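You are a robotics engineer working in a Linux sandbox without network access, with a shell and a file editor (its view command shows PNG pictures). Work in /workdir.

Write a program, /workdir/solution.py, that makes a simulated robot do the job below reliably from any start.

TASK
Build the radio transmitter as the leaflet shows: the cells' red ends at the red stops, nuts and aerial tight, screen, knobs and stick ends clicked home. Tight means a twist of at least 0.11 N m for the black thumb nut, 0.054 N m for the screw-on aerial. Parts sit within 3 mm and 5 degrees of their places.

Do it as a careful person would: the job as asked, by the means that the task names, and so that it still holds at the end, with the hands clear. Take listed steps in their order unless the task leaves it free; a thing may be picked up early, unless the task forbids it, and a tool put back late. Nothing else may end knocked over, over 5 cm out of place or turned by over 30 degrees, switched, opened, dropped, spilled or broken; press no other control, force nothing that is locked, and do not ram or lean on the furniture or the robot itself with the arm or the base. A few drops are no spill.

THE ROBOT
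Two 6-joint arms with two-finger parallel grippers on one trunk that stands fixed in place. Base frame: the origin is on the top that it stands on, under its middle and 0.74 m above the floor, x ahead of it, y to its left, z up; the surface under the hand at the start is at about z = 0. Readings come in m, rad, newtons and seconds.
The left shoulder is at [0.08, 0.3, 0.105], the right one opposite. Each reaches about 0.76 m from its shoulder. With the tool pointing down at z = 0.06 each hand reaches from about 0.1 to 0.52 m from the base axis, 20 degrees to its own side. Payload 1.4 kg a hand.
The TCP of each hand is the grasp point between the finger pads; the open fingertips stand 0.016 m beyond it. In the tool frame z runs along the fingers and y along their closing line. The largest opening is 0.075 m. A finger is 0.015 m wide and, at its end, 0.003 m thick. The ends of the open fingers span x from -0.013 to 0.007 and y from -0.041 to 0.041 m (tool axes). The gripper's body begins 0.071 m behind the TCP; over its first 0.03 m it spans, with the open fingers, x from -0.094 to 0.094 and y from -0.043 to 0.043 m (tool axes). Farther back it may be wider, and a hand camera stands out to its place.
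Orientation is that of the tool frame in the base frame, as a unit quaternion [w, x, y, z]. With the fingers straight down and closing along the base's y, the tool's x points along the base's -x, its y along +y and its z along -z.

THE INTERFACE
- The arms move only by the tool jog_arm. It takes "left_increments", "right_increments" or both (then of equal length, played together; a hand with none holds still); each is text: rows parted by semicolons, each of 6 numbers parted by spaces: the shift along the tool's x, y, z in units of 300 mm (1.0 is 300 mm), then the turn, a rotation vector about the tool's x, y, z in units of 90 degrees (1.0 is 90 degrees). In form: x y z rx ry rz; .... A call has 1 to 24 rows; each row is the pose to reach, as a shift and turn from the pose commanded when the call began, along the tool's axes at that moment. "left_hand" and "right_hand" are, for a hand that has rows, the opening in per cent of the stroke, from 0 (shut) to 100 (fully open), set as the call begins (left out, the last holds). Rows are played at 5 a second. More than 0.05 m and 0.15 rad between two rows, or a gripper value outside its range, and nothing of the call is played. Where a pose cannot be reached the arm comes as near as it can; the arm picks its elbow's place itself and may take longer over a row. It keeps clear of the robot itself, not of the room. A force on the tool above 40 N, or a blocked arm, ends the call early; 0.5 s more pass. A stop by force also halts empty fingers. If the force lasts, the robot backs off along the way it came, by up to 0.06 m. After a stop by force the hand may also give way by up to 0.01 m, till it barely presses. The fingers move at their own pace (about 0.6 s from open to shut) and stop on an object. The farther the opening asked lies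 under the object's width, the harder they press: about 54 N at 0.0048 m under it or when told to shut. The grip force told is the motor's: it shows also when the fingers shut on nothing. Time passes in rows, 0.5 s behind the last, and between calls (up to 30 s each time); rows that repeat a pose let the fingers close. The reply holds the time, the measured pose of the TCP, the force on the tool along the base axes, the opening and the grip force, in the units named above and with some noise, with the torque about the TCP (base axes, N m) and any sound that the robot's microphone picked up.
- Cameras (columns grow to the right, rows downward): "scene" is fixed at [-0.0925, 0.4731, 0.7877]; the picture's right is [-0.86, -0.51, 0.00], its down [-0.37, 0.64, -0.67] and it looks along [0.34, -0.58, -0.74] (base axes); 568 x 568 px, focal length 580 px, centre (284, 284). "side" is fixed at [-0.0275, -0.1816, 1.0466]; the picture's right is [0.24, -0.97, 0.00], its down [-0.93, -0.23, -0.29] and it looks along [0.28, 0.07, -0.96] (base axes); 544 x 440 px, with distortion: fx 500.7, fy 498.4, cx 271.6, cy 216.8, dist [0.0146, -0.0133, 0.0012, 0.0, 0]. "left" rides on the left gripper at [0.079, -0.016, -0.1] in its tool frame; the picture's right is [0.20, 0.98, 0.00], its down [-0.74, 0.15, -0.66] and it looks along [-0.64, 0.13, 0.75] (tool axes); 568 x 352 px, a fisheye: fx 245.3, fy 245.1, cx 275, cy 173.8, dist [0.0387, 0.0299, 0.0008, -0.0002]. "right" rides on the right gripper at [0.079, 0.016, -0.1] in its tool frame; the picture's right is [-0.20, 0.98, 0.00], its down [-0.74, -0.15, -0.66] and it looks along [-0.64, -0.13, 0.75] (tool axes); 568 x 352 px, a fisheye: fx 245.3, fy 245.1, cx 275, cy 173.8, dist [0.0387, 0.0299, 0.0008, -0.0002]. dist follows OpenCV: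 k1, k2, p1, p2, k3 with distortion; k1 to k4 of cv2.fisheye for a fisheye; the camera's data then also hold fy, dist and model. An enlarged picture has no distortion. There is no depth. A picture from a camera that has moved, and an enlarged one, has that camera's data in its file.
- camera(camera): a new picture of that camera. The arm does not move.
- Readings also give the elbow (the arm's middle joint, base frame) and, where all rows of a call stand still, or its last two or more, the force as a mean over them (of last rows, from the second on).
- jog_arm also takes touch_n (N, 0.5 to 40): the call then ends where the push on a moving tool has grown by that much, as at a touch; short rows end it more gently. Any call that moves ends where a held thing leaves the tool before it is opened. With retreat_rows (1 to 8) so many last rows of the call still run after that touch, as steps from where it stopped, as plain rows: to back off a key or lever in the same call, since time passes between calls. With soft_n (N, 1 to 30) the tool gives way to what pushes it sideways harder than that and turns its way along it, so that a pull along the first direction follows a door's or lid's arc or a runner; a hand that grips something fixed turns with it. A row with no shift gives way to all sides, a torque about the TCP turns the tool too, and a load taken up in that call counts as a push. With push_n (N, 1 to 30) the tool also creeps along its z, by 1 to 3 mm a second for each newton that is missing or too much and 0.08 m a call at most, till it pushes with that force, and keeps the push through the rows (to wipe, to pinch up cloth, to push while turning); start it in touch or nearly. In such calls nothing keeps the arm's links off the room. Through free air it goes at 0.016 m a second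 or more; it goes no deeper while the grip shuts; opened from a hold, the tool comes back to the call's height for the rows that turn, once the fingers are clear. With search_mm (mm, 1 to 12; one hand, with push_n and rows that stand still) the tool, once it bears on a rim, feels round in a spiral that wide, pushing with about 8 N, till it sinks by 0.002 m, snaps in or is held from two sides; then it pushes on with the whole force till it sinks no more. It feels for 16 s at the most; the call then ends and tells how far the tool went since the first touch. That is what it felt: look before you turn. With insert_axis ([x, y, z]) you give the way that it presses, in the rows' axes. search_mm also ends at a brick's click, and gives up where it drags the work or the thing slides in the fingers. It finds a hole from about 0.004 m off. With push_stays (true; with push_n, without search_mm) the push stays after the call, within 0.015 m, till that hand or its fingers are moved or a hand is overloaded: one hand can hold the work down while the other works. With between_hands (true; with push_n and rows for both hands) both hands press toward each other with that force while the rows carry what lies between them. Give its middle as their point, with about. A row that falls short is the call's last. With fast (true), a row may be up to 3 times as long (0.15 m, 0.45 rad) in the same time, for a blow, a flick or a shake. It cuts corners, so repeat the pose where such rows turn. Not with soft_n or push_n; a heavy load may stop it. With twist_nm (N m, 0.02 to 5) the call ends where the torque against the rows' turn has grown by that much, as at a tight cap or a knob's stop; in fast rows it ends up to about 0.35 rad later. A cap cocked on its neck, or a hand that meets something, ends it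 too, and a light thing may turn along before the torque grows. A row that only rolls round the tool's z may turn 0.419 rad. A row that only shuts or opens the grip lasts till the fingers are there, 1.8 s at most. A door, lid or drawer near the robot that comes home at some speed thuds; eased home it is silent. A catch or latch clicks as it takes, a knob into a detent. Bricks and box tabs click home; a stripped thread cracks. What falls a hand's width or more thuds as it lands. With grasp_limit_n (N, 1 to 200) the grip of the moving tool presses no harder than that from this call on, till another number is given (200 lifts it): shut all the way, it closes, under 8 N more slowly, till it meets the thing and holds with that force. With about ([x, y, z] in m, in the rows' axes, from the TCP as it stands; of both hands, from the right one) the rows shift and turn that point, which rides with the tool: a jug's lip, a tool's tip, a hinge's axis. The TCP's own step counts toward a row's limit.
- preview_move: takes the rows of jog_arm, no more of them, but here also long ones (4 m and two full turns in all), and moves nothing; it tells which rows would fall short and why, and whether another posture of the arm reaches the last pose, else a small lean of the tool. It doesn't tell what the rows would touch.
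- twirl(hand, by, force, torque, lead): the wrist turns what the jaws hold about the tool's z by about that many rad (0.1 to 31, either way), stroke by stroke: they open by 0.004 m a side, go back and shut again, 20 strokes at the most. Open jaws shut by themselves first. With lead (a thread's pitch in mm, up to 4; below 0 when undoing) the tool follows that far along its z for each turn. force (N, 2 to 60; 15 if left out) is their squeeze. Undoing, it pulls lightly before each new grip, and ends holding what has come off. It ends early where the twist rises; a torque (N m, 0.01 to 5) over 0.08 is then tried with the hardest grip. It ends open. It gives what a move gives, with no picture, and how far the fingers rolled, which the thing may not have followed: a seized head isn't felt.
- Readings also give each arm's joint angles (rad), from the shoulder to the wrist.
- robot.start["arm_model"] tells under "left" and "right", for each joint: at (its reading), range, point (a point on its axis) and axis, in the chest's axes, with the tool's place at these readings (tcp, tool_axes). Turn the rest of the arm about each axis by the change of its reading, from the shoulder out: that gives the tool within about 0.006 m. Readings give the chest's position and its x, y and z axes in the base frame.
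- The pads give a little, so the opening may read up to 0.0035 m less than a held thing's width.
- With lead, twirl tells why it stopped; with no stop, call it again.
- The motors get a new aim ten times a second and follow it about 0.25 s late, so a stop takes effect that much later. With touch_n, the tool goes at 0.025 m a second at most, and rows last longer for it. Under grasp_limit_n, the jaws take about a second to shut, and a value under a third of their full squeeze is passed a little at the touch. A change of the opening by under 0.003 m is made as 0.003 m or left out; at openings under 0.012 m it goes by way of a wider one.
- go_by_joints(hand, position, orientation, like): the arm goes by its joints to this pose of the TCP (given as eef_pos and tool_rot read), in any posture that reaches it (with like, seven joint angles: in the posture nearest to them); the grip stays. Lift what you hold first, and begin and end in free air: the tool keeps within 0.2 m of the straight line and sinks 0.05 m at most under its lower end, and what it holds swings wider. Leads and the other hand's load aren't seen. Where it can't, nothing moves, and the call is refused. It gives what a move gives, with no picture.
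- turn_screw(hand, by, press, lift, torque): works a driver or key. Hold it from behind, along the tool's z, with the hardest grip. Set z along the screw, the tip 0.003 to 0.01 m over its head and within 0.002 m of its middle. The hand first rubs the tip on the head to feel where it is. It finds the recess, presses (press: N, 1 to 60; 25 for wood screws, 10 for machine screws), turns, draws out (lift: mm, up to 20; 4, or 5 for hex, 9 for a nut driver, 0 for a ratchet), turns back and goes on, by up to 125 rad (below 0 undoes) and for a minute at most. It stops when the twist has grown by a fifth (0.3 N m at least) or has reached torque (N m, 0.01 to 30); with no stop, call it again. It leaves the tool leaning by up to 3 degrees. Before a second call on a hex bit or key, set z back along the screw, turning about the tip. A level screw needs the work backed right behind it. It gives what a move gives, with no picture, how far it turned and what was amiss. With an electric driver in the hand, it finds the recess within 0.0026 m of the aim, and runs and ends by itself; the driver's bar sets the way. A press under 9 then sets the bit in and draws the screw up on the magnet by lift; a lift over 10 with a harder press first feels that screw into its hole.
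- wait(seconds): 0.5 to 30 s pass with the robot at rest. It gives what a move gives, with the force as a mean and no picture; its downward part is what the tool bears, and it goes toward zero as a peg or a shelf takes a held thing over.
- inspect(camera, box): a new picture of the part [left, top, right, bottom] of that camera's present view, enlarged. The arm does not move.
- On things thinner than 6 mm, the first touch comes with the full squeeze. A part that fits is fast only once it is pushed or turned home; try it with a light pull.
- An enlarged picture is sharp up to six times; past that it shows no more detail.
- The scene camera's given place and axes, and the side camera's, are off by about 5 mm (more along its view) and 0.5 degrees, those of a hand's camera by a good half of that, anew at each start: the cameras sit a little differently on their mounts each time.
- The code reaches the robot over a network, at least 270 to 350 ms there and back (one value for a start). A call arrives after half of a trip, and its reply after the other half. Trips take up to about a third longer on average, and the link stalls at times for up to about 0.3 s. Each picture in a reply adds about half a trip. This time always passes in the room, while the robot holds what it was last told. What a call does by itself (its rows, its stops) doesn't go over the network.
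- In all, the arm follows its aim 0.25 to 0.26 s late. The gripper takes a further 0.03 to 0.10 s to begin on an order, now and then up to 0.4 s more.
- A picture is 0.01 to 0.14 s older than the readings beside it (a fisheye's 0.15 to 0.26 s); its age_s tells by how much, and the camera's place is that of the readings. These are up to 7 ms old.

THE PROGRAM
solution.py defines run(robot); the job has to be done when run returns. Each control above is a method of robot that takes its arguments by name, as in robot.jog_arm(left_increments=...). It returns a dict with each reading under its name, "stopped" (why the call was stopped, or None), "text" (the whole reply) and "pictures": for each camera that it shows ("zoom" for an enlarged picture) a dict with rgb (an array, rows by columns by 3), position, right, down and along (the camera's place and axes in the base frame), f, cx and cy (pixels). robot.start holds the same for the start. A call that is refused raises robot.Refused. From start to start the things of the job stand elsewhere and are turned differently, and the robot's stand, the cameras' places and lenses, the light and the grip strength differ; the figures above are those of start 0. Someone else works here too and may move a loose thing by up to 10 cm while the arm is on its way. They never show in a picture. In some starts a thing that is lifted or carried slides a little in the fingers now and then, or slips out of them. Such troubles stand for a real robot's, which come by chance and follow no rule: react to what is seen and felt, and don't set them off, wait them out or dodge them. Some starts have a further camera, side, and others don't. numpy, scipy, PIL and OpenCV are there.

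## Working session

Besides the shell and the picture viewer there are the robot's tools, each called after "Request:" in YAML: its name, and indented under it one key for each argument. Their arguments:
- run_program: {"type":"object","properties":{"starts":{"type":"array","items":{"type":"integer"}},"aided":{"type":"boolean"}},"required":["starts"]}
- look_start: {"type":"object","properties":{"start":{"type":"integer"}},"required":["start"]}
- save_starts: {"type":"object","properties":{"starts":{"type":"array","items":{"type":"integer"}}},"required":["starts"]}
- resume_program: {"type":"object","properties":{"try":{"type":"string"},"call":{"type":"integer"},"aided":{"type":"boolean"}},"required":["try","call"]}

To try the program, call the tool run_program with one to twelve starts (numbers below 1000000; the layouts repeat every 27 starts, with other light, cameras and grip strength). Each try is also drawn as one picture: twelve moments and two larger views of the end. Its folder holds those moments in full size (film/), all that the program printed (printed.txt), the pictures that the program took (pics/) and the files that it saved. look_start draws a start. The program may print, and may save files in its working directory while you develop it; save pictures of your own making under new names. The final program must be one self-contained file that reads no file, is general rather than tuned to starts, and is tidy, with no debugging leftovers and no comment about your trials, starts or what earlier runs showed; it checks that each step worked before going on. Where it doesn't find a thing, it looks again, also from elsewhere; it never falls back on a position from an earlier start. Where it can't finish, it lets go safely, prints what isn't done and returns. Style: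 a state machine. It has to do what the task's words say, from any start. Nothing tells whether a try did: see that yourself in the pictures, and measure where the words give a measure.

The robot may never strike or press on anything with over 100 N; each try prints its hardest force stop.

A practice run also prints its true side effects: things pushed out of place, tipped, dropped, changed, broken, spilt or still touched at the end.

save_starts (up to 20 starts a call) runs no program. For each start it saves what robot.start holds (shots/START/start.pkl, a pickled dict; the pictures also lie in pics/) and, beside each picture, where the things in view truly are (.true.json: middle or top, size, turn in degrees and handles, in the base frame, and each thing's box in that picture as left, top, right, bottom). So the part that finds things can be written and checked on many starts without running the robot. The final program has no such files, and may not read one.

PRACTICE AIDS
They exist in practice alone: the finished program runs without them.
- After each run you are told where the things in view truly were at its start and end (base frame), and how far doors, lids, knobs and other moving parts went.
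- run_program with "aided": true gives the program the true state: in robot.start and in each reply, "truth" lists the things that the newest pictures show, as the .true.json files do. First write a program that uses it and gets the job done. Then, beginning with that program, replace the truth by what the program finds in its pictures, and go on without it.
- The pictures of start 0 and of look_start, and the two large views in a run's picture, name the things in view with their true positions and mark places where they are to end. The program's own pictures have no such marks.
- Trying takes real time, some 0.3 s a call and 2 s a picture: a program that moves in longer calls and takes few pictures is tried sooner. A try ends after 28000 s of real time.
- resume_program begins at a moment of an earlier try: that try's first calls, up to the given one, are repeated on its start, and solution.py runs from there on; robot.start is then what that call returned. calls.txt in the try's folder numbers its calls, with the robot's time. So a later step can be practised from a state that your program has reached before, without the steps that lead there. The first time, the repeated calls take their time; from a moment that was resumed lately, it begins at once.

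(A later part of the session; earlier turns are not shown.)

```bash
cd /workdir; cat src/g_hand.py src/h_plan.py
```

```text
# ---------------------------------------------------------------- moving and looking with a hand

class Slip(Exception):
    """The load has left the fingers."""


class Hand:
    """One arm with its gripper and camera. All poses here are true ones, not the motors' readings."""

    def __init__(self, body, name, side):
        self.body, self.name, self.side = body, name, side
        self.foot = np.array([0.06, 0.3 * side, 0.105])
        self.joints, self.aim, self.sag, self.play = None, None, np.zeros(6), 0.0
        self.load, self.in_hand, self.anchor, self.grip = None, None, None, None
        self.cast = np.ones(3, np.float32)
        self.read(body.reply)
        self.lens = Picture(body.reply["pictures"][name])
        self.arm = Arm(self.foot, inverse(self.reading) @ self.lens.pose)

    def read(self, reply):
        w, x, y, z = reply[self.name + "_tool_rot"]
        self.reading = frame(Rotation.from_quat([x, y, z, w]).as_matrix(), reply[self.name + "_eef_pos"])
        self.opening = reply[self.name + "_opening"]
        self.swing_to(joints_for(shifted(self.reading, -self.foot)))

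    def swing_to(self, joints):
        if self.joints is not None:
            self.play = float(np.clip(self.play + self.joints[0] - joints[0], -PLAY, PLAY))
        self.joints = joints

    @property
    def pose(self):
        return self.arm.links(self.joints, self.play)[6, 0]

    @property
    def eye(self):
        return self.pose @ self.arm.camera()

    def fingers(self):
        """The fingers as things that hide others."""
        pose = self.pose
        return [(solids, pose @ frame(None, [0, side * self.opening / 2, 0])) for side, solids in FINGER_SOLIDS.items()]

    def bones(self, whole=True):
        """Points along the middle of the arm up to its elbow, or of the whole arm and its hand."""
        frames = self.arm.links(self.joints)[:, 0]
        shoulder, elbow, wrist = frames[1:4, :3, 3]
        corners = [shoulder * [1, 1, 0.4], shoulder, elbow]
        if whole:
            corners += [carry(frames[2], [FOREARM[0], 0, 0.06]), wrist, *carry(frames[6], np.array([
                [-44, 0, -150], [55, 0, -105], [-50, 0, -70], [-20, 0, -30]]) * MM)]
        return np.vstack([np.linspace(start, end, 6) for start, end in zip(corners, corners[1:])])

    def joints_to(self, pose):
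        joints = self.arm.joints(pose, self.play)
        swing = joints[0] - self.joints[0]
        return joints if abs(swing) < 0.04 * DEG else self.arm.joints(pose, -math.copysign(PLAY, swing))

    def take_aim(self):
        """Tells the motors to stay where they are, so that their aim is known again."""
        if self.aim is None:
            self.aim, reply = self.joints, self.body.reply
            with contextlib.suppress(self.body.robot.Refused):
                self.body.call("go_by_joints", hand=self.name, position=reply[self.name + "_eef_pos"],
                               orientation=reply[self.name + "_tool_rot"], like=reply[self.name + "_joint angles"])

    def rows(self, start, joints):
        """The text of the rows that lead from one posture through the others."""
        steps = inverse(chain(start)[6, 0]) @ chain(joints)[6]
        numbers = np.c_[steps[:, :3, 3] / 0.3, rotvec(steps[:, :3, :3]) / (np.pi / 2)]
        return {self.name + "_increments": ";".join(" ".join(f"{n:.6f}" for n in row) for row in numbers)}

    def reaches(self, pose):
        """Whether the robot's controller lets the hand take that pose."""
        self.take_aim()
        rows = self.rows(self.aim, np.linspace(self.aim, self.joints_to(pose), 5)[1:])
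        return "no clear posture" not in self.body.robot.preview_move(**rows)["text"]

    def send(self, aims, opening=None, **options):
        """Plays rows of aims for the motors, and tells why they were stopped, if they were."""
        self.take_aim()
        if opening is not None:
            options[self.name + "_hand"] = float(np.clip(100 * opening / STROKE, 0, 100))
        aims = in_rows([self.aim, *aims], 0.049, 0.42 if options.get("fast") else 0.147)
        for first in range(0, len(aims), 24):
            rows = np.array(aims[first:first + 24])
            reply = self.body.call("jog_arm", **self.rows(self.aim, rows), **options)
            stopped = reply["stopped"] or "out of reach" * ("out of reach" in reply["text"])
            self.aim = None if stopped else rows[-1]
            if self.load and self.opening < self.grip.width - 6 * MM:
                raise Slip
            if stopped:
                return stopped
        return None

    def aims_for(self, path, force=0.0):
        """The motors' aims that take the joints along a path while the tool bears down with a force, in N."""
        earlier = np.vstack([[self.joints] * 4, path])[:len(path)]
        if len(path) > 4:
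            self.swing_to(earlier[-1])
        return list(path + lead_for(path - earlier) - self.sag + strain_for(path, -force * UP))

    def follow(self, path, opening=None, rest=0, free=True):
        """Takes the joints along a path; in free air it also learns how far they sag."""
        self.take_aim()
        aims = self.aims_for(path)
        stopped = self.send(aims + aims[-1:] * rest, opening)
        if free and not stopped:
            miss = self.joints - path[-1]
            self.sag = self.sag + 0.12 * np.clip(miss, -2 * TRAIL, 2 * TRAIL)
            if np.abs(miss).max() > 1.5 * DEG:
                self.aim = None
        return stopped

    def stroke(self, path, opening, force=0.0, **options):
        """Opens or shuts the fingers, then takes the joints along a path."""
        self.take_aim()
        return self.send([self.aim] + self.aims_for(path, force), opening, **options)

    def travel(self, waypoints, opening=None):
        """Goes by the joints through the waypoints, and tells whether it got to the last."""
        stopped = self.follow(np.array(in_rows([self.joints, *waypoints], 0.043, 0.135)), opening, 1)
        return not stopped and np.abs(self.joints - waypoints[-1]).max() < 4 * DEG

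    def glide(self, pose, stride=0.02, free=True):
        """Goes straight toward the pose, and gives the step that is left to it."""
        start = self.pose
        step = gap(pose, start)
        count = int(max(norm(step[:3]) / stride, norm(step[3:]) / 0.1)) + 1
        path = [self.arm.joints(nudged(start, step * share), self.play) for share in np.arange(1, count) / count]
        self.follow(np.array(path + [self.joints_to(pose)]), rest=count > 1, free=free)
        return gap(pose, self.pose)

    def settle(self, pose, within=0.5 * MM, tries=4, free=True):
        """Takes up what the soft joints have left of the way to the pose."""
        step = gap(pose, self.pose)
        for _ in range(tries):
            square = norm(step[3:]) < 0.5 * DEG
            if norm(step[:3] * [1, 1, 0.6]) < within and square:
                break
            self.glide(shifted(self.pose, step[:3]) if square else pose, free=free)
            step = gap(pose, self.pose)
        return step

    def press(self, force, rows=3):
        """Bears down on what is under the tool with that force, in N; with none it just stands there."""
        self.take_aim()
        aim = self.joints - self.sag + strain_for(self.joints, -force * UP)
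        return self.send([*np.linspace(self.aim, aim, rows + 1)[1:], aim])

    def set_opening(self, opening, rows=2, **options):
        self.take_aim()
        return self.send([self.aim] * rows, opening, **options)

    def picture(self, points, margin=0.0):
        """A picture enlarged to the points and a margin in m round them."""
        self.lens.pose = self.eye
        points = np.atleast_2d(points)
        pixels = np.clip(self.lens.project(points), 0, self.lens.size)
        margin *= self.lens.focal[0] / norm(points.mean(0) - self.lens.pose[:3, 3])
        side = np.clip(np.ptp(pixels, axis=0).max() + 2 * margin, 64, 300)
        corner = np.clip((pixels.min(0) + pixels.max(0) - side) / 2, 0, self.lens.size - side)
        box = [int(n) for n in (*corner, *(corner + side))]
        data = self.body.robot.inspect(camera=self.name, box=box)["pictures"]["zoom"]
        picture = Picture(data)
        picture.pose, picture.hand, picture.joints, picture.play = self.eye, self, self.joints, self.play
        picture.tool, picture.fingers, picture.cast = self.pose, self.fingers(), self.cast
        picture.bones = np.vstack([self.bones(False), self.body.other(self).bones()])
        return picture


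class Body:
    """The robot's two hands, its last reply, and how many clicks it has heard."""

    def __init__(self, robot):
        self.robot, self.reply, self.clicks = robot, robot.start, 0
        self.hands = [Hand(self, "left", 1), Hand(self, "right", -1)]

    def call(self, control, **arguments):
        self.reply = getattr(self.robot, control)(**arguments)
        heard = self.reply["text"].partition("heard:")[2]
        self.clicks += "snap" in heard or "click" in heard
        for hand in self.hands:
            hand.read(self.reply)
        return self.reply

    def overview(self, camera):
        """A picture from one of the fixed cameras."""
        picture = Picture(self.robot.camera(camera=camera)["pictures"][camera])
        picture.hand, picture.joints, picture.fingers, picture.cast = None, None, [], np.ones(3, np.float32)
        picture.bones = np.vstack([hand.bones() for hand in self.hands])
        return picture

    def other(self, hand):
        return self.hands[1 - self.hands.index(hand)]


# ---------------------------------------------------------------- choosing grips, places and ways

LIFT = 0.045


class Stance:
    """A hand at a part: the grip, the part's pose as it is held, the opening round it, and how awkward it all is."""

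    def __init__(self, hand, grip, part, opening, cost):
        self.hand, self.grip, self.part, self.opening, self.cost = hand, grip, part, opening, cost
        self.tool = part @ grip.pose


class Planner:
    """Answers questions of reach and room for one state of the table; barred lists stances that have failed."""

    def __init__(self, hands, relief, barred=()):
        self.hands, self.relief, self.barred = hands, relief, barred

    @staticmethod
    def bones(frames):
        """Points along the arm from the middle of the upper arm to the wrist."""
        shoulder, elbow, wrist, neck = (frames[link, :, :3, 3] for link in (1, 2, 3, 4))
        bend = elbow + frames[2, :, :3, 0] * FOREARM[0] + frames[2, :, :3, 2] * 0.06
        return np.stack([(shoulder + elbow) / 2, elbow, bend, (2 * bend + wrist) / 3, (bend + 2 * wrist) / 3, wrist, neck], 1)

    @staticmethod
    def own_room(frames, body):
        """How far the points of the hand are from the middle of the arm's own upper arm."""
        shoulder, upper = frames[1, :, None, :3, 3], frames[1, :, None, :3, 2]
        along = np.clip(((body - shoulder) * upper).sum(2, keepdims=True), 0, UPPER_ARM)
        return norm(body - shoulder - along * upper).min(1)

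    def arm_room(self, frames):
        return self.relief.over(self.relief.wide, self.bones(frames)) - 0.045

    def elbow_room(self, frames, body):
        """How far the points of the hand keep outside the zone round the robot that its controller may forbid."""
        feet = [np.hypot(norm(body[..., :2] - hand.foot[:2]), np.maximum(body[..., 2] - 0.09, 0)).min(1) for hand in self.hands]
        return np.minimum(self.own_room(frames, body) - 0.048, np.min(feet, 0) - 0.066)

    def opening_at(self, hand, tool, grip):
        """The opening that leaves the hand most room at that pose, and a cost for how little that is."""
        relief, width, best = self.relief, grip.width, (None, np.inf)
        frames = hand.arm.links(hand.arm.joints(tool))
        for spare in (10 * MM, 7 * MM) if grip.rough else (14 * MM, 8 * MM, 4 * MM):
            opening = min(width + spare, STROKE)
            body = carry(tool, HAND_BODY.at(opening))
            ends = carry(tool, np.vstack([FINGER_ENDS.at(between) for between in (width, (width + opening) / 2, opening + MM)]))
            if relief.over(relief.exact, ends) > 0.2 * MM and relief.over(relief.fine, body) > 2 * MM and self.arm_room(frames)[0] > 0:
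                elbow_room = self.elbow_room(frames, np.vstack([body[::3], ends[::40]])[None])[0]
                headroom = relief.over(relief.coarse, body)
                cost = (25 * (14 * MM - spare) + 0.4 * (relief.over(relief.fine, ends) < 0.2 * MM)
                        + 0.6 * (headroom < 5 * MM) + 70 * max(0.015 - elbow_room, 0))
                if elbow_room > -0.015 and headroom > -0.04:
                    best = min(best, (opening, cost), key=lambda pair: pair[1])
            if best[1] < 0.2:
                break
        return best

    def is_barred(self, hand, tool):
        return any(stance.hand is hand and norm(gap(stance.tool, tool) * [1, 1, 1, 0.04, 0.04, 0.04]) < 6 * MM for stance in self.barred)

    def stances(self, kind, grips, pose, lift, most_lean=52 * DEG, least_room=0.06, push=0.0):
        """For each hand and grip, the best stance at a part from which it can be lifted that far and given that push."""
        found, parts = {}, kind.spins(pose)
        tools = parts[None] @ np.array([grip.pose for grip in grips])[:, None]
        leans = np.arccos(np.clip(-tools[..., 2, 2], -1, 1))
        raised = tools.copy()
        raised[..., 2, 3] += lift
        for hand in self.hands:
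            joints = hand.arm.joints(np.stack([tools, raised]).reshape(-1, 4, 4)).reshape((2,) + leans.shape + (6,))
            room = joint_room(joints).min(0)
            costs = 0.3 * leans + 0.06 * np.abs(joints[0, ..., 5]) + 4 * np.maximum(0.3 - room, 0)
            if push:
                costs += 30 * np.maximum(0.04 - joint_room(joints[0] + strain_for(joints[0].reshape(-1, 6), -push * UP).reshape(joints[0].shape)), 0)
            costs[(room < least_room) | (leans > most_lean) | (np.abs(tools[..., 2, 1]) > 0.3)] = np.inf
            for number, grip in enumerate(grips):
                best = None
                for spin in np.argsort(costs[number]):
                    cost = costs[number, spin] + grip.cost
                    if cost >= (best.cost if best else np.inf):
                        break
                    opening, tightness = self.opening_at(hand, tools[number, spin], grip)
                    if cost + tightness < (best.cost if best else np.inf) and not self.is_barred(hand, tools[number, spin]):
                        best = Stance(hand, grip, parts[spin], opening, cost + tightness)
                if best:
                    found[hand, grip] = best
        return found

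    def free_spots(self, radius, count):
        """Well-spread points within easy reach that have that much bare table round them."""
        bare = cv2.distanceTransform((self.relief.coarse[::2, ::2] < 2 * MM).astype(np.uint8), cv2.DIST_L2, 5) * 4 * MM
        points = np.stack(np.indices(bare.shape), 2) * 4 * MM + Relief.CORNER
        reach = np.array([norm(points - hand.foot[:2]) for hand in self.hands])
        merit = (np.minimum(bare, radius + 0.05) - 0.3 * np.maximum(np.abs(reach - 0.29).min(0) - 0.05, 0)
                 - 0.2 * np.maximum(reach.max(0) - 0.38, 0))
        merit[(bare < radius) | (points[..., 0] < 0.1) | (reach.min(0) > 0.46)] = -np.inf
        spots = []
        while len(spots) < count and merit.max() > -np.inf:
            spots.append(points[np.unravel_index(merit.argmax(), merit.shape)])
            merit[norm(points - spots[-1]) < 0.06] = -np.inf
        return spots

    def transfer(self, thing, goals):
        """The stances to take and to leave a part with, on the easiest way to one of the goal stances."""
        kind, pose = thing.kind, thing.rested
        here = self.stances(kind, kind.grips, pose, LIFT)
        ways = {key: (stance.cost, stance) for key, stance in goals.items()}

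        def easiest():
            return min(((here[key].cost + ways[key][0], here[key], ways[key][1]) for key in here if key in ways),
                       key=lambda way: way[0], default=(np.inf, None, None))

        if easiest()[0] > 1.8 and goals:
            grips = kind.grips
            if abs(pose[2, 2]) < 0.7 and kind.rough_grips and min([9] + [stance.cost for stance in here.values()]) > 1.2:
                here.update(self.stances(kind, kind.rough_grips, pose, LIFT))
                grips = grips + list({grip: None for _, grip in here if grip.rough})
            stops = self.stops(thing, grips)
            for stop in stops * 4:
                onward = [stance.cost + ways[key][0] for key, stance in stop.items() if key in ways and not stance.grip.rough]
                for key, stance in stop.items() if onward else ():
                    cost = min(onward) + stance.cost + 1
                    if cost < ways.get(key, (np.inf,))[0]:
                        ways[key] = cost, stance
        return easiest()[1:]

    def stops(self, thing, grips):
        """The stances at places on the table where the part could be set down on its way."""
        kind = thing.kind
        rests = [rest for rest in kind.stances if rest is kind.stances[0] or thing.pose[2, 2] < 0.7 and abs(rest[2, 2]) < 0.7]
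        stops = []
        for spot in self.free_spots(kind.size / 2 + 8 * MM, 9):
            for rest in rests:
                lying = abs(rest[2, 2]) < 0.7
                for yaw in np.arange(0, 360 if lying else 360 / (kind.turns or 8), 45) * DEG:
                    stops.append(self.stances(kind, grips if lying else kind.grips, frame(rot_z(yaw), [*spot, 0]) @ rest, LIFT,
                                              least_room=0.16))
        return stops

    def leeway(self, hand, path, opening, margin):
        """How much room the arm and its load have to spare at rows of joint angles; below zero it isn't enough."""
        frames = hand.arm.links(path)
        points = [HAND_BODY.at(opening)[::2], HAND_ROUGH.at(opening)]
        if hand.load:
            points.append(carry(hand.in_hand, hand.load.shape.points[::12]))
        points = np.vstack(points) @ frames[6, :, :3, :3].transpose(0, 2, 1) + frames[6, :, None, :3, 3]
        other = hand.body.other(hand)
        theirs = np.vstack([self.bones(other.arm.links(other.joints))[0], carry(other.pose, HAND_BODY.at(other.opening)[::16]),
                            carry(other.pose, HAND_ROUGH.at(other.opening)[::16])])
        apart = cKDTree(theirs).query(np.concatenate([points[:, ::8], self.bones(frames)], 1), distance_upper_bound=0.1)[0].min(1)
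        return np.min([self.relief.over(self.relief.coarse, points) - margin, self.arm_room(frames),
                       self.elbow_room(frames, points[:, ::3]) + 0.018 - 2 * min(margin, 0.01), apart - 0.06, 0.2 * (joint_room(path) - 0.02)], 0)

    def turning(self, hand, part, grip, opening):
        """The postures of the longest clear stroke that turns a part clockwise about its axis, through the present one."""
        angles = np.arange(-30, 31) * 0.14
        path = hand.arm.joints(np.array([part @ frame(rot_z(-angle)) @ grip.pose for angle in angles]), hand.play)
        frames = hand.arm.links(path)
        body = HAND_BODY.at(opening) @ frames[6, :, :3, :3].transpose(0, 2, 1) + frames[6, :, None, :3, 3]
        room = np.min([self.relief.over(self.relief.fine, body), self.arm_room(frames), self.elbow_room(frames, body[:, ::3]) - 5 * MM], 0)
        clear = (room >= min(room[30], 0)) & (joint_room(path) > 0.035) & (np.abs(path[:, 5] - path[30, 5] - angles) < 1.5)
        before, after = (np.logical_and.accumulate(side).sum() for side in (clear[29::-1], clear[31:]))
        return path[30 - before:31 + after]

    def raised(self, hand, pose, opening, margin):
        """The joint angles on the way straight up from a pose till the hand is clear, or as clear as it gets."""
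        path = hand.arm.joints(np.array([shifted(pose, height * UP) for height in np.arange(0, 0.13, 0.01)]))
        path = path[:max(np.logical_and.accumulate(joint_room(path) > 0.03).sum(), 1)]
        return list(path[:np.minimum(self.leeway(hand, path, opening, margin), 0).argmax() + 1])

    def passable(self, hand, path, opening, margin):
        """Whether a path is clear, once it has left a tight place in which it may begin."""
        leeway = np.minimum(self.leeway(hand, path, opening, margin), 0)
        return leeway[-1] == 0 and (leeway >= np.maximum.accumulate(leeway) - 2 * MM).all()

    def route(self, hand, pose, opening):
        """Waypoints from where the hand is to a pose: up, across by the joints, and down."""
        for margin in (0.02, 0.01, 4 * MM):
            up, down = self.raised(hand, hand.pose, opening, margin), self.raised(hand, pose, opening, margin)[::-1]
            start, end = up[-1], down[0]
            for via in self.detours(start, end) if self.passable(hand, end[None], opening, margin) else ():
                corners = [start] + via + [end]
                path = np.vstack([np.linspace(a, b, int(np.abs(b - a).sum() / 0.06) + 2) for a, b in zip(corners, corners[1:])])
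                if all(self.passable(hand, part, opening, margin) for part in (np.vstack([path[::5], end]), path)):
                    return up[2:-1:2] + up[1:][-1:] + via + down[:-1:2] + down[-1:]
        return None

    @staticmethod
    def detours(start, end):
        yield []
        for lift in (0.15, 0.3, 0.5):
            yield [(start + end) / 2 - [0, lift, 0, 0, 0, 0]]
            yield [joints - [0, lift, 0, 0, 0, 0] for joints in (start, end)]
        for folded in ([0.1, 1.5, 1.2, 0], [-0.1, 1.7, 1.3, 0], [0.3, 1.1, 1.3, 0], [-0.4, 2.0, 1.0, 0]):
            for roll in ((start[5], end[5]), (start[5], start[5]), (end[5], end[5]), (0, 0)):
                yield [np.r_[joints[0], folded, turn] for joints, turn in zip((start, end), roll)]
        chance = np.random.default_rng(0)
        for _ in range(40):
            yield [(start + end) / 2 + chance.normal(0, [0.3, 0.3, 0.3, 0.3, 0.4, 0.7]) - [0, 0.25, 0, 0, 0, 0]]
```

```bash
cd /workdir; sed -n 1,320p src/m_job.py
```

```text
# ---------------------------------------------------------------- the job

class Unfinished(Exception):
    """The job can't go on."""


class Job:
    """The state machine: each state does its work, checks it, and returns the next state."""

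    OVERHEAD = 55 * MM
    PECKS = ((0, 0), (-1.1, 0), (1.1, 0), (0, 1.2), (0, -1.2), (-2.2, 0), (2.2, 0))

    def __init__(self, robot):
        self.body = Body(robot)
        self.things, self.letdowns, self.seated, self.steps = [], [], {}, list(STEPS)
        self.sight = Sight(self.body, self.things)
        self.first_wall = min(-0.42, self.body.hands[1].pose[1, 3] - 0.1)
        self.chart = Chart([hand.foot for hand in self.body.hands], self.first_wall)
        self.chance = np.random.default_rng(0)
        self.thing = self.taking = self.leaving = self.spin = self.last_seen = self.turning = None
        self.final, self.patience, self.barred, self.misses, self.clicks, self.turned = False, 1.0, [], 0, 0, 0.0

    def run(self):
        state = self.wake
        try:
            while state:
                try:
                    state = state()
                except Slip:
                    state = self.recover
        except (Unfinished, self.body.robot.Refused) as reason:
            self.give_up(reason)

    def give_up(self, reason):
        """Puts down what is held, draws the hands back and tells what is left."""
        print("Not done:", ", ".join(step.kind.name for step in self.steps), "-", reason)
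        self.patience = 1.0
        with contextlib.suppress(Unfinished, Slip, self.body.robot.Refused):
            while self.taking and self.hand.load:
                self.put_aside()()
            if self.taking:
                self.release(self.hand.opening + 8 * MM)
        with contextlib.suppress(Slip, self.body.robot.Refused):
            self.withdraw()

    def spend(self, share):
        """Uses up a share of the patience that there is for one step."""
        self.patience -= share
        if self.patience < 0:
            raise Unfinished("the " + self.step.kind.name + " could not be put in")

    @property
    def step(self):
        return self.steps[0]

    @property
    def hand(self):
        return self.taking.hand

    @property
    def back(self):
        return next((thing for thing in self.things if thing.kind is BACK), None)

    def loose(self, kind):
        return [thing for thing in self.things if thing.kind is kind and thing not in self.seated.values()]

    def missing(self, kind):
        return kind.count - sum(thing.kind is kind for thing in self.things)

    # ------------------------------------------------------------ moving about

    def planner(self, without=None, blanket=0.0):
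        return Planner(self.body.hands, self.chart.relief([thing for thing in self.things if thing is not without], blanket),
                       self.barred)

    def go(self, hand, pose, opening=None):
        """Brings the hand to a pose by a clear way, over all loose things if it can, and tells whether it got there."""
        width = hand.opening if opening is None else max(opening, hand.opening)
        for blanket in (self.OVERHEAD, 0.0):
            planner = self.planner(blanket=blanket)
            way = planner.route(hand, pose, width)
            if way is None and self.park(self.body.other(hand)):
                way = planner.route(hand, pose, width)
            if way is not None:
                return hand.travel(way, opening)
        return False

    def park(self, hand):
        """Folds the arm away over its own side, and tells whether it had to move."""
        for swing, blanket in itertools.product((0.7, 0.4, 0.1), (self.OVERHEAD, 0.0)):
            folded = np.array([swing * hand.side, -0.1, 1.6, 1.4, 0, 0])
            if np.abs(hand.joints - folded).max() < 0.1:
                return False
            planner = self.planner(blanket=blanket)
            if planner.passable(hand, folded[None], hand.opening, 0.02):
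                way = planner.route(hand, hand.arm.links(folded)[6, 0], hand.opening)
                if way is not None:
                    return hand.travel(way)
        return False

    def visit(self, hand, point, span, distance):
        """Brings the hand's camera over a point, and tells whether it could."""
        views, costs = self.sight.views(hand, self.planner(blanket=self.OVERHEAD), point, span, distance)
        order = np.argsort(costs + 0.5 * self.chance.random(len(costs)))
        return any(self.go(hand, hand.arm.links(views[number])[6, 0]) for number in order[:4])

    def frame_on(self, hand, thing):
        """A picture of a thing from where the hand is."""
        spread = 3 * thing.doubt + 6 * MM + self.sight.sway(hand, hand.joints, thing.middle)[:3, :3].trace() ** 0.5
        return hand.picture(carry(thing.pose, thing.shape.corners), spread)

    def confirm(self, hand, thing):
        """Measures a thing from where the hand is, and tells whether it is there."""
        thing.doubt = max(thing.doubt, 4 * MM)
        picture = self.frame_on(hand, thing)
        fit = self.sight.locate(picture, thing)
        return fit is not None and merit(picture, thing.kind, fit) > 0.5

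    # ------------------------------------------------------------ getting to know the arms and the table

    def wake(self):
        """Finds a shell to calibrate the arms by."""
        cameras = [camera for camera in ("scene", "side") if camera in self.body.robot.start["pictures"]]
        pictures = [self.body.overview(camera) for camera in cameras]
        for hand in self.body.hands:
            self.park(hand)
        pictures += [self.body.overview(camera) for camera in cameras]
        self.take_stock(pictures, (BACK, FACE), 0.74)
        for distance in (0.4, 0.33, 0.44):
            if not self.things:
                self.take_stock(self.sweep(self.chart.around(np.array([0.28, 0]), 0.25), distance), (BACK, FACE), 0.7)
        if not self.things:
            raise Unfinished("neither shell is to be seen")
        for thing in self.things:
            thing.put(flat(thing.pose), 0.01)
        self.chart = Chart([hand.foot for hand in self.body.hands], self.first_wall)
        return self.calibrate

    def calibrate(self):
        """Looks at the shells with each hand from the sides that tell most about the arm's errors."""
        marks = list(self.things)
        for hand in self.body.hands:
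            self.park(self.body.other(hand))
            planner, sightings = self.planner(blanket=self.chart.UNSEEN), self.sight.calibration.sightings[hand.arm]
            trimmed, tried = False, [hand.joints]
            for _ in range(16):
                if len(sightings) == 8:
                    break
                trimmed = trimmed or trim_camera(hand)
                distances, margin = ((0.22, 0.32), 0.015) if len(sightings) > 1 else ((0.36,), 0.04)
                options = [(cost - self.sight.gain(hand, joints, mark.middle), mark, joints)
                           for mark in marks for distance in distances
                           for joints, cost in zip(*self.sight.views(hand, planner, mark.middle, 0.1, distance, margin))
                           if np.abs(tried - joints).max(1).min() > 0.3]
                for _, mark, joints in sorted(options, key=lambda option: option[0] + self.chance.random())[:6]:
                    way = planner.route(hand, hand.arm.links(joints)[6, 0], hand.opening)
                    tried.append(joints)
                    if way is not None and hand.travel(way):
                        self.sight.locate(self.frame_on(hand, mark), mark)
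                        break
                for mark in marks:
                    mark.pose = flat(mark.pose) if mark.spot is None else self.sight.calibration.pose_of(mark.spot)
            if len(sightings) < 3 or not trimmed:
                raise Unfinished("the " + hand.name + " arm can't be calibrated")
        return self.survey

    def sweep(self, wanted, distance):
        """Pictures from that distance which between them show the wanted cells of the chart."""
        pictures, chart, span = [], self.chart, 0.38 * distance
        chances = 2 * wanted
        for hand in sorted(self.body.hands, key=lambda hand: hand.pose[1, 3] * hand.side):
            while True:
                own = (chances > 0) & (chart.y * hand.side >= 0) & (chart.y > chart.wall - 0.12)
                amount = cv2.boxFilter(own.astype(np.float32), -1, (int(1.3 * span / chart.PITCH) | 1,) * 2, normalize=False)
                worthwhile = amount >= (200 if distance > 0.35 else 8)
                if not worthwhile.any():
                    break
                pull = worthwhile * cv2.GaussianBlur(amount, (0, 0), 6) * np.exp(-norm(chart.points - hand.pose[:3, 3]) / 0.5)
                point = chart.points[np.unravel_index(pull.argmax(), pull.shape)]
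                if abs(point[1]) < 0.2:
                    self.park(self.body.other(hand))
                if self.visit(hand, point, span, distance):
                    pictures.append(hand.picture(point, span))
                    labels = tones_of(pictures[-1])
                    chances[chart.add(pictures[-1], labels == TONES.index("table"), labels > 0)] = 0
                    chart.update(self.things)
                chances -= chart.around(point, span)
        return pictures

    def letdowns_at(self, point):
        """How often a thing that was thought to be there has not borne a closer look."""
        return sum(norm(point - place) < 0.012 for place in self.letdowns)

    def take_stock(self, pictures, kinds, least, toppled=False):
        """Adds the missing things of those kinds that the pictures show."""
        for kind in kinds:
            if self.missing(kind):
                found = find(pictures, kind, self.things, self.chart, self.sight.sway, least - 0.12 * (kind is TRAY), toppled)
                sure = [thing for worth, thing in found if kind is TRAY or worth - 0.08 * self.letdowns_at(thing.middle) > least]
                self.things += sure[:self.missing(kind)]
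                self.chart.update(self.things)

    def survey(self):
        """Looks over the whole table, then closer at what is not explained."""
        self.take_stock(self.sweep(self.chart.bench, 0.36), KINDS, 0.73)
        for distance, least in ((0.27, 0.71), (0.22, 0.68)):
            if any(self.missing(kind) for kind in KINDS if kind is not TRAY):
                self.take_stock(self.sweep(self.chart.puzzling, distance), KINDS, least, True)
        return self.choose

    def search(self):
        """Looks for a part that isn't where it was: near that place first, then everywhere."""
        kind = self.step.kind if self.back else BACK
        rounds = [(self.chart.bench, 0.33, 0.7), (self.chart.bench, 0.26, 0.64)]
        if self.last_seen is not None:
            rounds[:0] = [(self.chart.around(self.last_seen, radius), 0.28, least) for radius, least in ((0.06, 0.72), (0.14, 0.68))]
        missing = self.missing(kind)
        for wanted, distance, least in rounds:
            self.take_stock(self.sweep(wanted, distance), [kind], least, True)
            if self.missing(kind) < missing:
                return self.choose
        if self.back and self.loose(kind):
            return self.choose
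        raise Unfinished("the " + kind.name + " is nowhere to be seen")

    def lose(self, thing):
        self.last_seen = thing.middle
        self.letdowns.append(thing.middle)
        self.things.remove(thing)
        return self.search

    def recover(self):
        """Opens the hand that has lost its load, and has the load looked for."""
        hand = self.hand
        self.last_seen, hand.load = hand.pose[:3, 3], None
        hand.set_opening(hand.grip.width + 8 * MM)
        return self.search

    def move_work(self, motion):
        for thing in (self.back, *self.seated.values()):
            thing.pose = motion @ thing.pose

    def locate_work(self, picture):
        """Moves the shell and all that is in it to where the picture shows it, and tells whether it does."""
        mark = self.seated.get(FACE_STEP, self.back)
        seen = Thing(mark.kind, mark.pose, 2.5 * MM)
        if not self.sight.locate(picture, seen):
            return False
        self.move_work(seen.pose @ inverse(mark.pose))
        return True

    def track(self):
        """Has a free hand look for the shell, with all that is in it, round the place where it was."""
        self.spend(0.1)
        parts, before = [self.back, *self.seated.values()], self.back.pose
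        pieces = [piece.moved(inverse(before) @ part.pose) for part in parts for piece in part.shape.pieces]
        work = Kind("radio", pieces, 1, ("white" if FACE_STEP in self.seated else "dark", " ".join(TONES[2:]), 9000, 60000))
        others = [thing for thing in self.things if thing not in parts]
        hands = [hand for hand in self.body.hands if not hand.load]
        for attempt, hand in zip(range(10), itertools.cycle(hands)):
            point = (before[:3, 3] + self.chance.normal(0, 0.012 * attempt, 3)) * [1, 1, 0]
            self.park(self.body.other(hand))
            if self.visit(hand, point, 0.15, 0.38):
                for _, found in find([hand.picture(point, 0.2)], work, others, self.chart, self.sight.sway, 0.62)[:1]:
                    self.move_work(flat(found.pose) @ inverse(before))
                    self.chart.update(self.things)
                    return self.reroute if self.hand.load else self.choose
        raise Unfinished("the shell is nowhere to be seen")

    # ------------------------------------------------------------ fetching a part

    @property
    def seat(self):
        step = self.step
        return self.seated[step.on].pose @ inverse(step.on.seat) @ step.seat if step.on else self.back.pose @ step.seat

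    def goals(self, planner):
        """The stances in which the next part can be put in."""
        step = self.step
        return planner.stances(step.kind, step.kind.grips, shifted(self.seat, step.short * UP), step.rise + 0.012,
                               most_lean=(10 if step.push or step.twist else 25) * DEG, least_room=0.04, push=step.push)

    def choose(self):
        """Picks the next step's part, and how to bring it to its seat."""
        if not self.steps:
            return self.withdraw
        kind = self.step.kind
        self.spend(0.025)
        if not self.back or not self.loose(kind):
            return self.search
        for self.thing in sorted(self.loose(kind), key=lambda thing: (thing is not self.thing, norm(thing.middle - self.back.middle))):
            planner = self.planner(self.thing)
            goals = self.goals(planner)
            taking, leaving = planner.transfer(self.thing, goals)
            if taking:
                self.taking, self.leaving, self.final = taking, leaving, leaving in goals.values()
                return self.approach
        return self.reconsider

    def reconsider(self):
        """Finds no way for a part, so looks closely at it and at what seems to be in the way."""
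        self.spend(0.15)
        self.barred, thing = [], self.thing
        hand = min(self.body.hands, key=lambda hand: abs(norm(thing.middle - hand.foot) - 0.3))
        if self.visit(hand, thing.middle, thing.kind.size / 2 + 0.02, 0.2 + thing.kind.size / 2) and not self.confirm(hand, thing):
            return self.lose(thing)
        self.sweep((self.chart.around(self.thing.middle, 0.16) | self.chart.around(self.back.middle, 0.22)) & self.chart.puzzling, 0.25)
        return self.choose

    def hover(self, tool, opening):
        """The pose straight over a tool's pose that is clear of all loose things."""
        joints = self.planner(blanket=self.OVERHEAD).raised(self.hand, tool, opening, 5 * MM)[-1]
        return self.hand.arm.links(joints)[6, 0]

    def bar(self, stance):
        self.barred.append(stance)
        return self.reroute if self.hand.load else self.choose
```

```bash
cd /workdir; sed -n 321,617p src/m_job.py
```

```text
    def approach(self):
        """Looks at the part from just above it."""
        hand, thing, stance = self.hand, self.thing, self.taking
        self.park(self.body.other(hand))
        hand.set_opening(stance.opening, 1)
        for other in (stance, self.leaving):
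            if not hand.reaches(shifted(other.tool, -2 * MM * UP)):
                return self.bar(other)
        if not self.go(hand, self.hover(stance.tool, stance.opening)):
            return self.bar(stance)
        before = thing.middle
        if not self.confirm(hand, thing):
            return self.lose(thing)
        part = thing.kind.nearest(thing.pose, stance.part)
        if norm(thing.middle - before) > 8 * MM or norm(gap(part, stance.part)[3:]) > 15 * DEG:
            return self.choose
        stance.part = part
        return self.grasp

    def grasp(self):
        """Lowers the open fingers round the part, shuts them and lifts it."""
        hand, thing, stance = self.hand, self.thing, self.taking
        tool, above = stance.part @ stance.grip.pose, hand.pose
        hand.glide(shifted(tool, 14 * MM * UP), stride=0.012)
        if hand.glide(tool, stride=0.005)[2] > -5 * MM and hand.settle(tool, 0.7 * MM, 2)[2] > -3.5 * MM:
            held = inverse(hand.pose) @ stance.part
            hand.set_opening(0, 4)
            if -5 * MM < hand.opening - stance.grip.width < 2 * MM:
                hand.anchor = hand.in_hand = self.squared(held, stance.grip)
                hand.load, hand.grip = thing, stance.grip
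                self.things.remove(thing)
                hand.glide(shifted(hand.pose, 0.025 * UP), stride=0.01)
                self.sight.weigh_load(hand.picture(self.framing()))
                return self.carry if self.final else self.set_down
            hand.set_opening(stance.opening)
        hand.glide(above)
        self.spend(0.05)
        return self.bar(stance) if self.chance.random() < 0.5 else self.choose

    @staticmethod
    def squared(held, grip):
        """How a part sits in the hand once the pads have centred and squared it."""
        nominal = inverse(grip.pose)
        pivot = np.array([0, 0, 12 * MM])
        miss = gap(shifted(held, -pivot) @ inverse(shifted(nominal, -pivot)), np.eye(4)) * [1, 0, 1, 0, 1, 0]
        return frame(None, pivot) @ nudged(np.eye(4), miss) @ shifted(nominal, -pivot)

    def framing(self, *others):
        """Points round the load, for a picture of it."""
        pose, shape = self.hand.pose @ self.hand.in_hand, self.hand.load.shape
        corners = carry(pose, shape.corners)
        return np.vstack([corners + unit(corners - carry(pose, shape.middle)) * 0.012, *others])

    def reroute(self):
        """Finds a new way to the seat for the load, or else a place on the table."""
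        self.spend(0.03)
        self.leaving = self.goals(self.planner()).get((self.hand, self.hand.grip))
        return self.carry if self.leaving else self.put_aside

    def put_aside(self):
        """Finds a place on the table for the load."""
        self.spend(0.05)
        key = self.hand, self.hand.grip
        stances = [stop[key] for stop in self.planner().stops(self.thing, [self.hand.grip]) if key in stop]
        self.leaving = min(stances, key=lambda stance: stance.cost, default=self.taking)
        return self.set_down

    def set_down(self):
        """Stands the load on the table."""
        hand, thing, stance = self.hand, self.thing, self.leaving
        if not self.go(hand, shifted(stance.part, 0.02 * UP) @ inverse(hand.in_hand)):
            return self.bar(stance)
        self.sight.weigh_load(hand.picture(self.framing()))
        tool = stance.part @ inverse(hand.in_hand)
        if hand.glide(shifted(tool, 3 * MM * UP), stride=0.006, free=False)[2] < -6 * MM:
            hand.glide(shifted(hand.pose, 0.03 * UP))
            return self.bar(stance)
        for _ in range(4):
            if hand.glide(shifted(tool, (min(hand.pose[2, 3] - tool[2, 3], 2 * MM) - 4 * MM) * UP), 0.002, free=False)[2] < -1.3 * MM:
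                break
        self.release(stance.opening)
        thing.put(stance.part, 4 * MM)
        return self.choose if self.sight.locate(self.frame_on(hand, thing), thing) else self.lose(thing)

    def let_go(self):
        """Counts the load among the things again, where it now is."""
        hand = self.hand
        thing, hand.load = hand.load, None
        thing.put(hand.pose @ hand.in_hand, 3 * MM)
        self.things.append(thing)

    def release(self, opening):
        """Eases the hand, opens it and draws it up."""
        hand = self.hand
        hand.press(0, 1)
        if hand.load:
            self.let_go()
        hand.set_opening(opening, 1)
        hand.glide(shifted(hand.pose, 0.03 * UP), stride=0.008)

    # ------------------------------------------------------------ putting a part in

    def over_seat(self, height):
        """The tool's pose that holds the load so high over its seat."""
        return shifted(self.seat, height * self.back.pose[:3, 2]) @ self.spin @ inverse(self.hand.in_hand)

    @property
    def height(self):
        return self.hand.pose[2, 3] - self.over_seat(0)[2, 3]

    def carry(self):
        """Brings the load over its seat, and makes sure that the work is still there."""
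        hand, step, before = self.hand, self.step, self.seat
        self.spin = frame(before[:3, :3].T @ step.kind.nearest(before, self.leaving.part)[:3, :3])
        hover = self.hover(self.over_seat(step.rise + 10 * MM), hand.opening)
        if step.kind is FACE:
            asides = [hover @ frame(None, [back, side * far, 0]) for far, back in ((0.15, 0), (0.13, -0.05), (0.13, 0.05)) for side in (-1, 1)]
            asides[:2] = sorted(asides[:2], key=lambda pose: norm(pose[:3, 3] - hand.pose[:3, 3]))
            looks = (hand.picture(carry(self.back.pose, BACK.shape.box)) for pose in asides
                     if joint_room(hand.arm.joints(pose)) > 0.05 and self.go(hand, pose))
            if not any(map(self.locate_work, looks)) and self.misses % 2 == 0:
                self.misses += 1
                return self.track
            hover = self.hover(self.over_seat(step.rise + 10 * MM), hand.opening)
        if not self.go(hand, hover):
            return self.bar(self.leaving)
        if not self.study_seat():
            return self.track
        return self.reroute if norm(gap(self.seat, before) * [1, 1, 0, 0, 0, 0.08]) > 12 * MM else self.align

    def study_seat(self):
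        """Measures the load and the work in one picture, and tells whether the work is there."""
        step = self.step
        picture = self.hand.picture(self.framing(carry(self.seat, circle(0, 0, 0, 70, 8)) + step.rise * UP))
        self.sight.weigh_load(picture)
        if step.kind is FACE:
            return True
        if not self.locate_work(picture):
            return False
        guide = self.seated.get(step.on, self.back)
        if step.on or FACE_STEP in self.seated:
            fit = self.sight.refine(picture, guide, [0.8, 0.8, 0.2], [0.2, 0.2, 0.5])
            if fit.score > FIRM:
                guide.pose = nudged(guide.pose, gap(fit.pose, guide.pose) * [1, 1, 0, 0, 0, 1])
        return True

    def align(self):
        """Holds the load just over its guide."""
        hand, clear = self.hand, self.step.rise + 2.5 * MM
        for _ in range(4):
            target = self.over_seat(clear)
            miss = gap(target, hand.pose)
            if miss[2] < -6 * MM and norm(miss[:2]) > 2 * MM:
                hand.glide(shifted(target, -0.7 * miss[2] * UP))
            if norm(miss[:2]) < 1.5 * MM and abs(miss[2]) < 4 * MM:
                hand.settle(target, 0.45 * MM)
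                return self.insert
            hand.settle(target, 1.5 * MM, 2)
            self.study_seat()
        return self.retry

    def retry(self):
        """Lifts the load off for another go; when that has failed too often, it is put down and taken anew."""
        self.spend(0.06)
        self.misses += 1
        self.hand.press(0, 1)
        self.hand.glide(shifted(self.hand.pose, max(self.step.rise + 10 * MM - self.height, 5 * MM) * UP), stride=0.005, free=False)
        if self.misses % 2:
            return self.carry
        self.barred.append(self.leaving)
        return self.put_aside

    def lower(self, height, aside):
        """Lowers the load by stages, that far beside its guide, and tells whether nothing held it up."""
        for _ in range(8):
            before = self.height
            if before < height + 1.2 * MM:
                return True
            left = self.hand.glide(shifted(self.over_seat(max(before - 5 * MM, height)), aside), stride=0.003, free=False)
            if left[2] < -1.8 * MM or self.height > before - 0.3 * MM:
                return False
        return False

    def insert(self):
        """Lowers the load along its guide; where it meets the rim, it is lifted and tried a little to each side."""
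        hand, step = self.hand, self.step
        entered = step.rise - 2 * MM if step.push or step.twist else step.short + 2.5 * MM
        self.clicks, away = self.body.clicks, unit((self.seat[:3, 3] - hand.eye[:3, 3]) * [1, 1, 0])
        for ahead, sideways in self.PECKS:
            aside = (ahead * away + sideways * np.cross(UP, away)) * MM
            if aside.any():
                hand.press(0, 1)
                hand.settle(shifted(self.over_seat(self.height + 2.5 * MM), aside), 0.5 * MM, 3, free=False)
            if self.lower(step.short + 1 * MM, aside):
                hand.settle(shifted(self.over_seat(step.short + 1 * MM), aside), 0.7 * MM, 2, free=False)
            if not step.short or self.height > entered:
                hand.press(2.5)
            if self.height > entered and not aside.any():
                self.study_seat()
            if self.height <= entered:
                return self.push if step.push else self.start_thread if step.twist else self.check
            entered += 0.25 * MM
        return self.retry

    def push(self):
        """Presses the load harder and harder till it clicks home."""
        for force in (10, 18, 25, 31, 36):
            if self.body.clicks > self.clicks:
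                break
            self.hand.press(force)
        return self.check if self.body.clicks > self.clicks else self.retry

    def start_thread(self):
        """Leaves the load standing on its thread."""
        self.let_go()
        self.plan_strokes()
        self.turned = 0.0
        return self.run_down

    def plan_strokes(self):
        hand, part = self.hand, shifted(self.seat, 2 * MM * UP) @ self.spin
        self.turning = self.planner(self.thing).turning(hand, part, hand.grip, self.leaving.opening)

    def along(self):
        """The number of the stroke's posture that the hand is nearest to."""
        return np.abs(self.turning[:, 5] - self.hand.joints[5]).argmin()

    def turn_back(self, number):
        """Opens the fingers and turns them back to that posture of the stroke."""
        number = max(number, 0)
        path = self.turning[number:self.along() + 1][::2][::-1]
        self.hand.stroke(np.vstack([path, self.turning[number]]), self.hand.grip.width + 14 * MM, fast=True)

    def turn(self, path, force, twist):
        """Turns the part while bearing down on it, and tells whether it met that twist."""
        before = self.hand.joints[5]
        stopped = self.hand.stroke(path, 0, force, twist_nm=twist)
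        self.turned += self.hand.joints[5] - before
        return "torque" in (stopped or "")

    def run_down(self):
        """Turns the part down its thread, stroke by stroke, till it bears on its seat; one that never does is taken anew."""
        for _ in range(80):
            ahead = self.turning[self.along() + 1:][:23]
            if self.turned > 60:
                break
            if len(ahead) and self.turn(ahead, 6, 0.6 * self.step.twist):
                return self.tighten
            self.turn_back(len(self.turning) - 24)
        self.release(self.leaving.opening)
        self.spend(0.3)
        return self.choose

    def tighten(self):
        """Presses on the part, so that the work stays put, and turns it slowly till it has borne the twist twice running."""
        hand = self.hand
        self.spend(0.005)
        self.turn_back(len(self.turning) // 2 - 3)
        self.locate_work(hand.picture(carry(self.seat, circle(0, 0, 0, 110, 8))))
        self.plan_strokes()
        for _ in range(2):
            self.turn_back(len(self.turning) // 2 - 3)
            hand.set_opening(0, 3)
            hand.press(8)
            ahead = self.turning[self.along():][:6]
            path = np.vstack([np.linspace(start, end, 5)[1:] for start, end in zip(ahead, ahead[1:])])
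            if not self.turn(path, 8, self.step.twist):
                hand.press(0, 1)
                return self.run_down
        return self.check

    def check(self):
        """Lets the part go, and looks whether it is in its seat."""
        hand, step, thing = self.hand, self.step, self.thing
        self.release(min(self.leaving.opening, hand.grip.width + (4 if step.short else 8) * MM))
        for look in range(3):
            if look:
                self.visit(hand, self.seat[:3, 3], 0.05, 0.2)
            picture = hand.picture(carry(self.seat, circle(0, 0, 0, 180 if step.kind is FACE else 110, 8)))
            self.locate_work(picture)
            fit = match(picture, thing.shape, [self.seat], spread_of([0.7, 0.7, 4], [3, 3, 2]), self.sight.screens(picture, thing))
            miss = gap(fit.pose, self.seat) * (fit.score > FIRM)
            if step.push or step.twist or fit.score > 0.5 and norm(miss[:2]) < 2.6 * MM and miss[2] < 4 * MM and norm(miss[3:]) < 4.5 * DEG:
                thing.pose = nudged(self.seat, miss * [1, 1, 0, 0, 0, 1])
                self.seated[self.steps.pop(0)] = thing
                self.patience, self.barred, self.misses = 1.0, [], 0
                return self.choose
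        thing.pose = fit.pose
        return self.choose if fit.score > 0.55 else self.lose(thing)

    def withdraw(self):
        for hand in self.body.hands:
            self.park(hand)


def run(robot):
    Job(robot).run()
```

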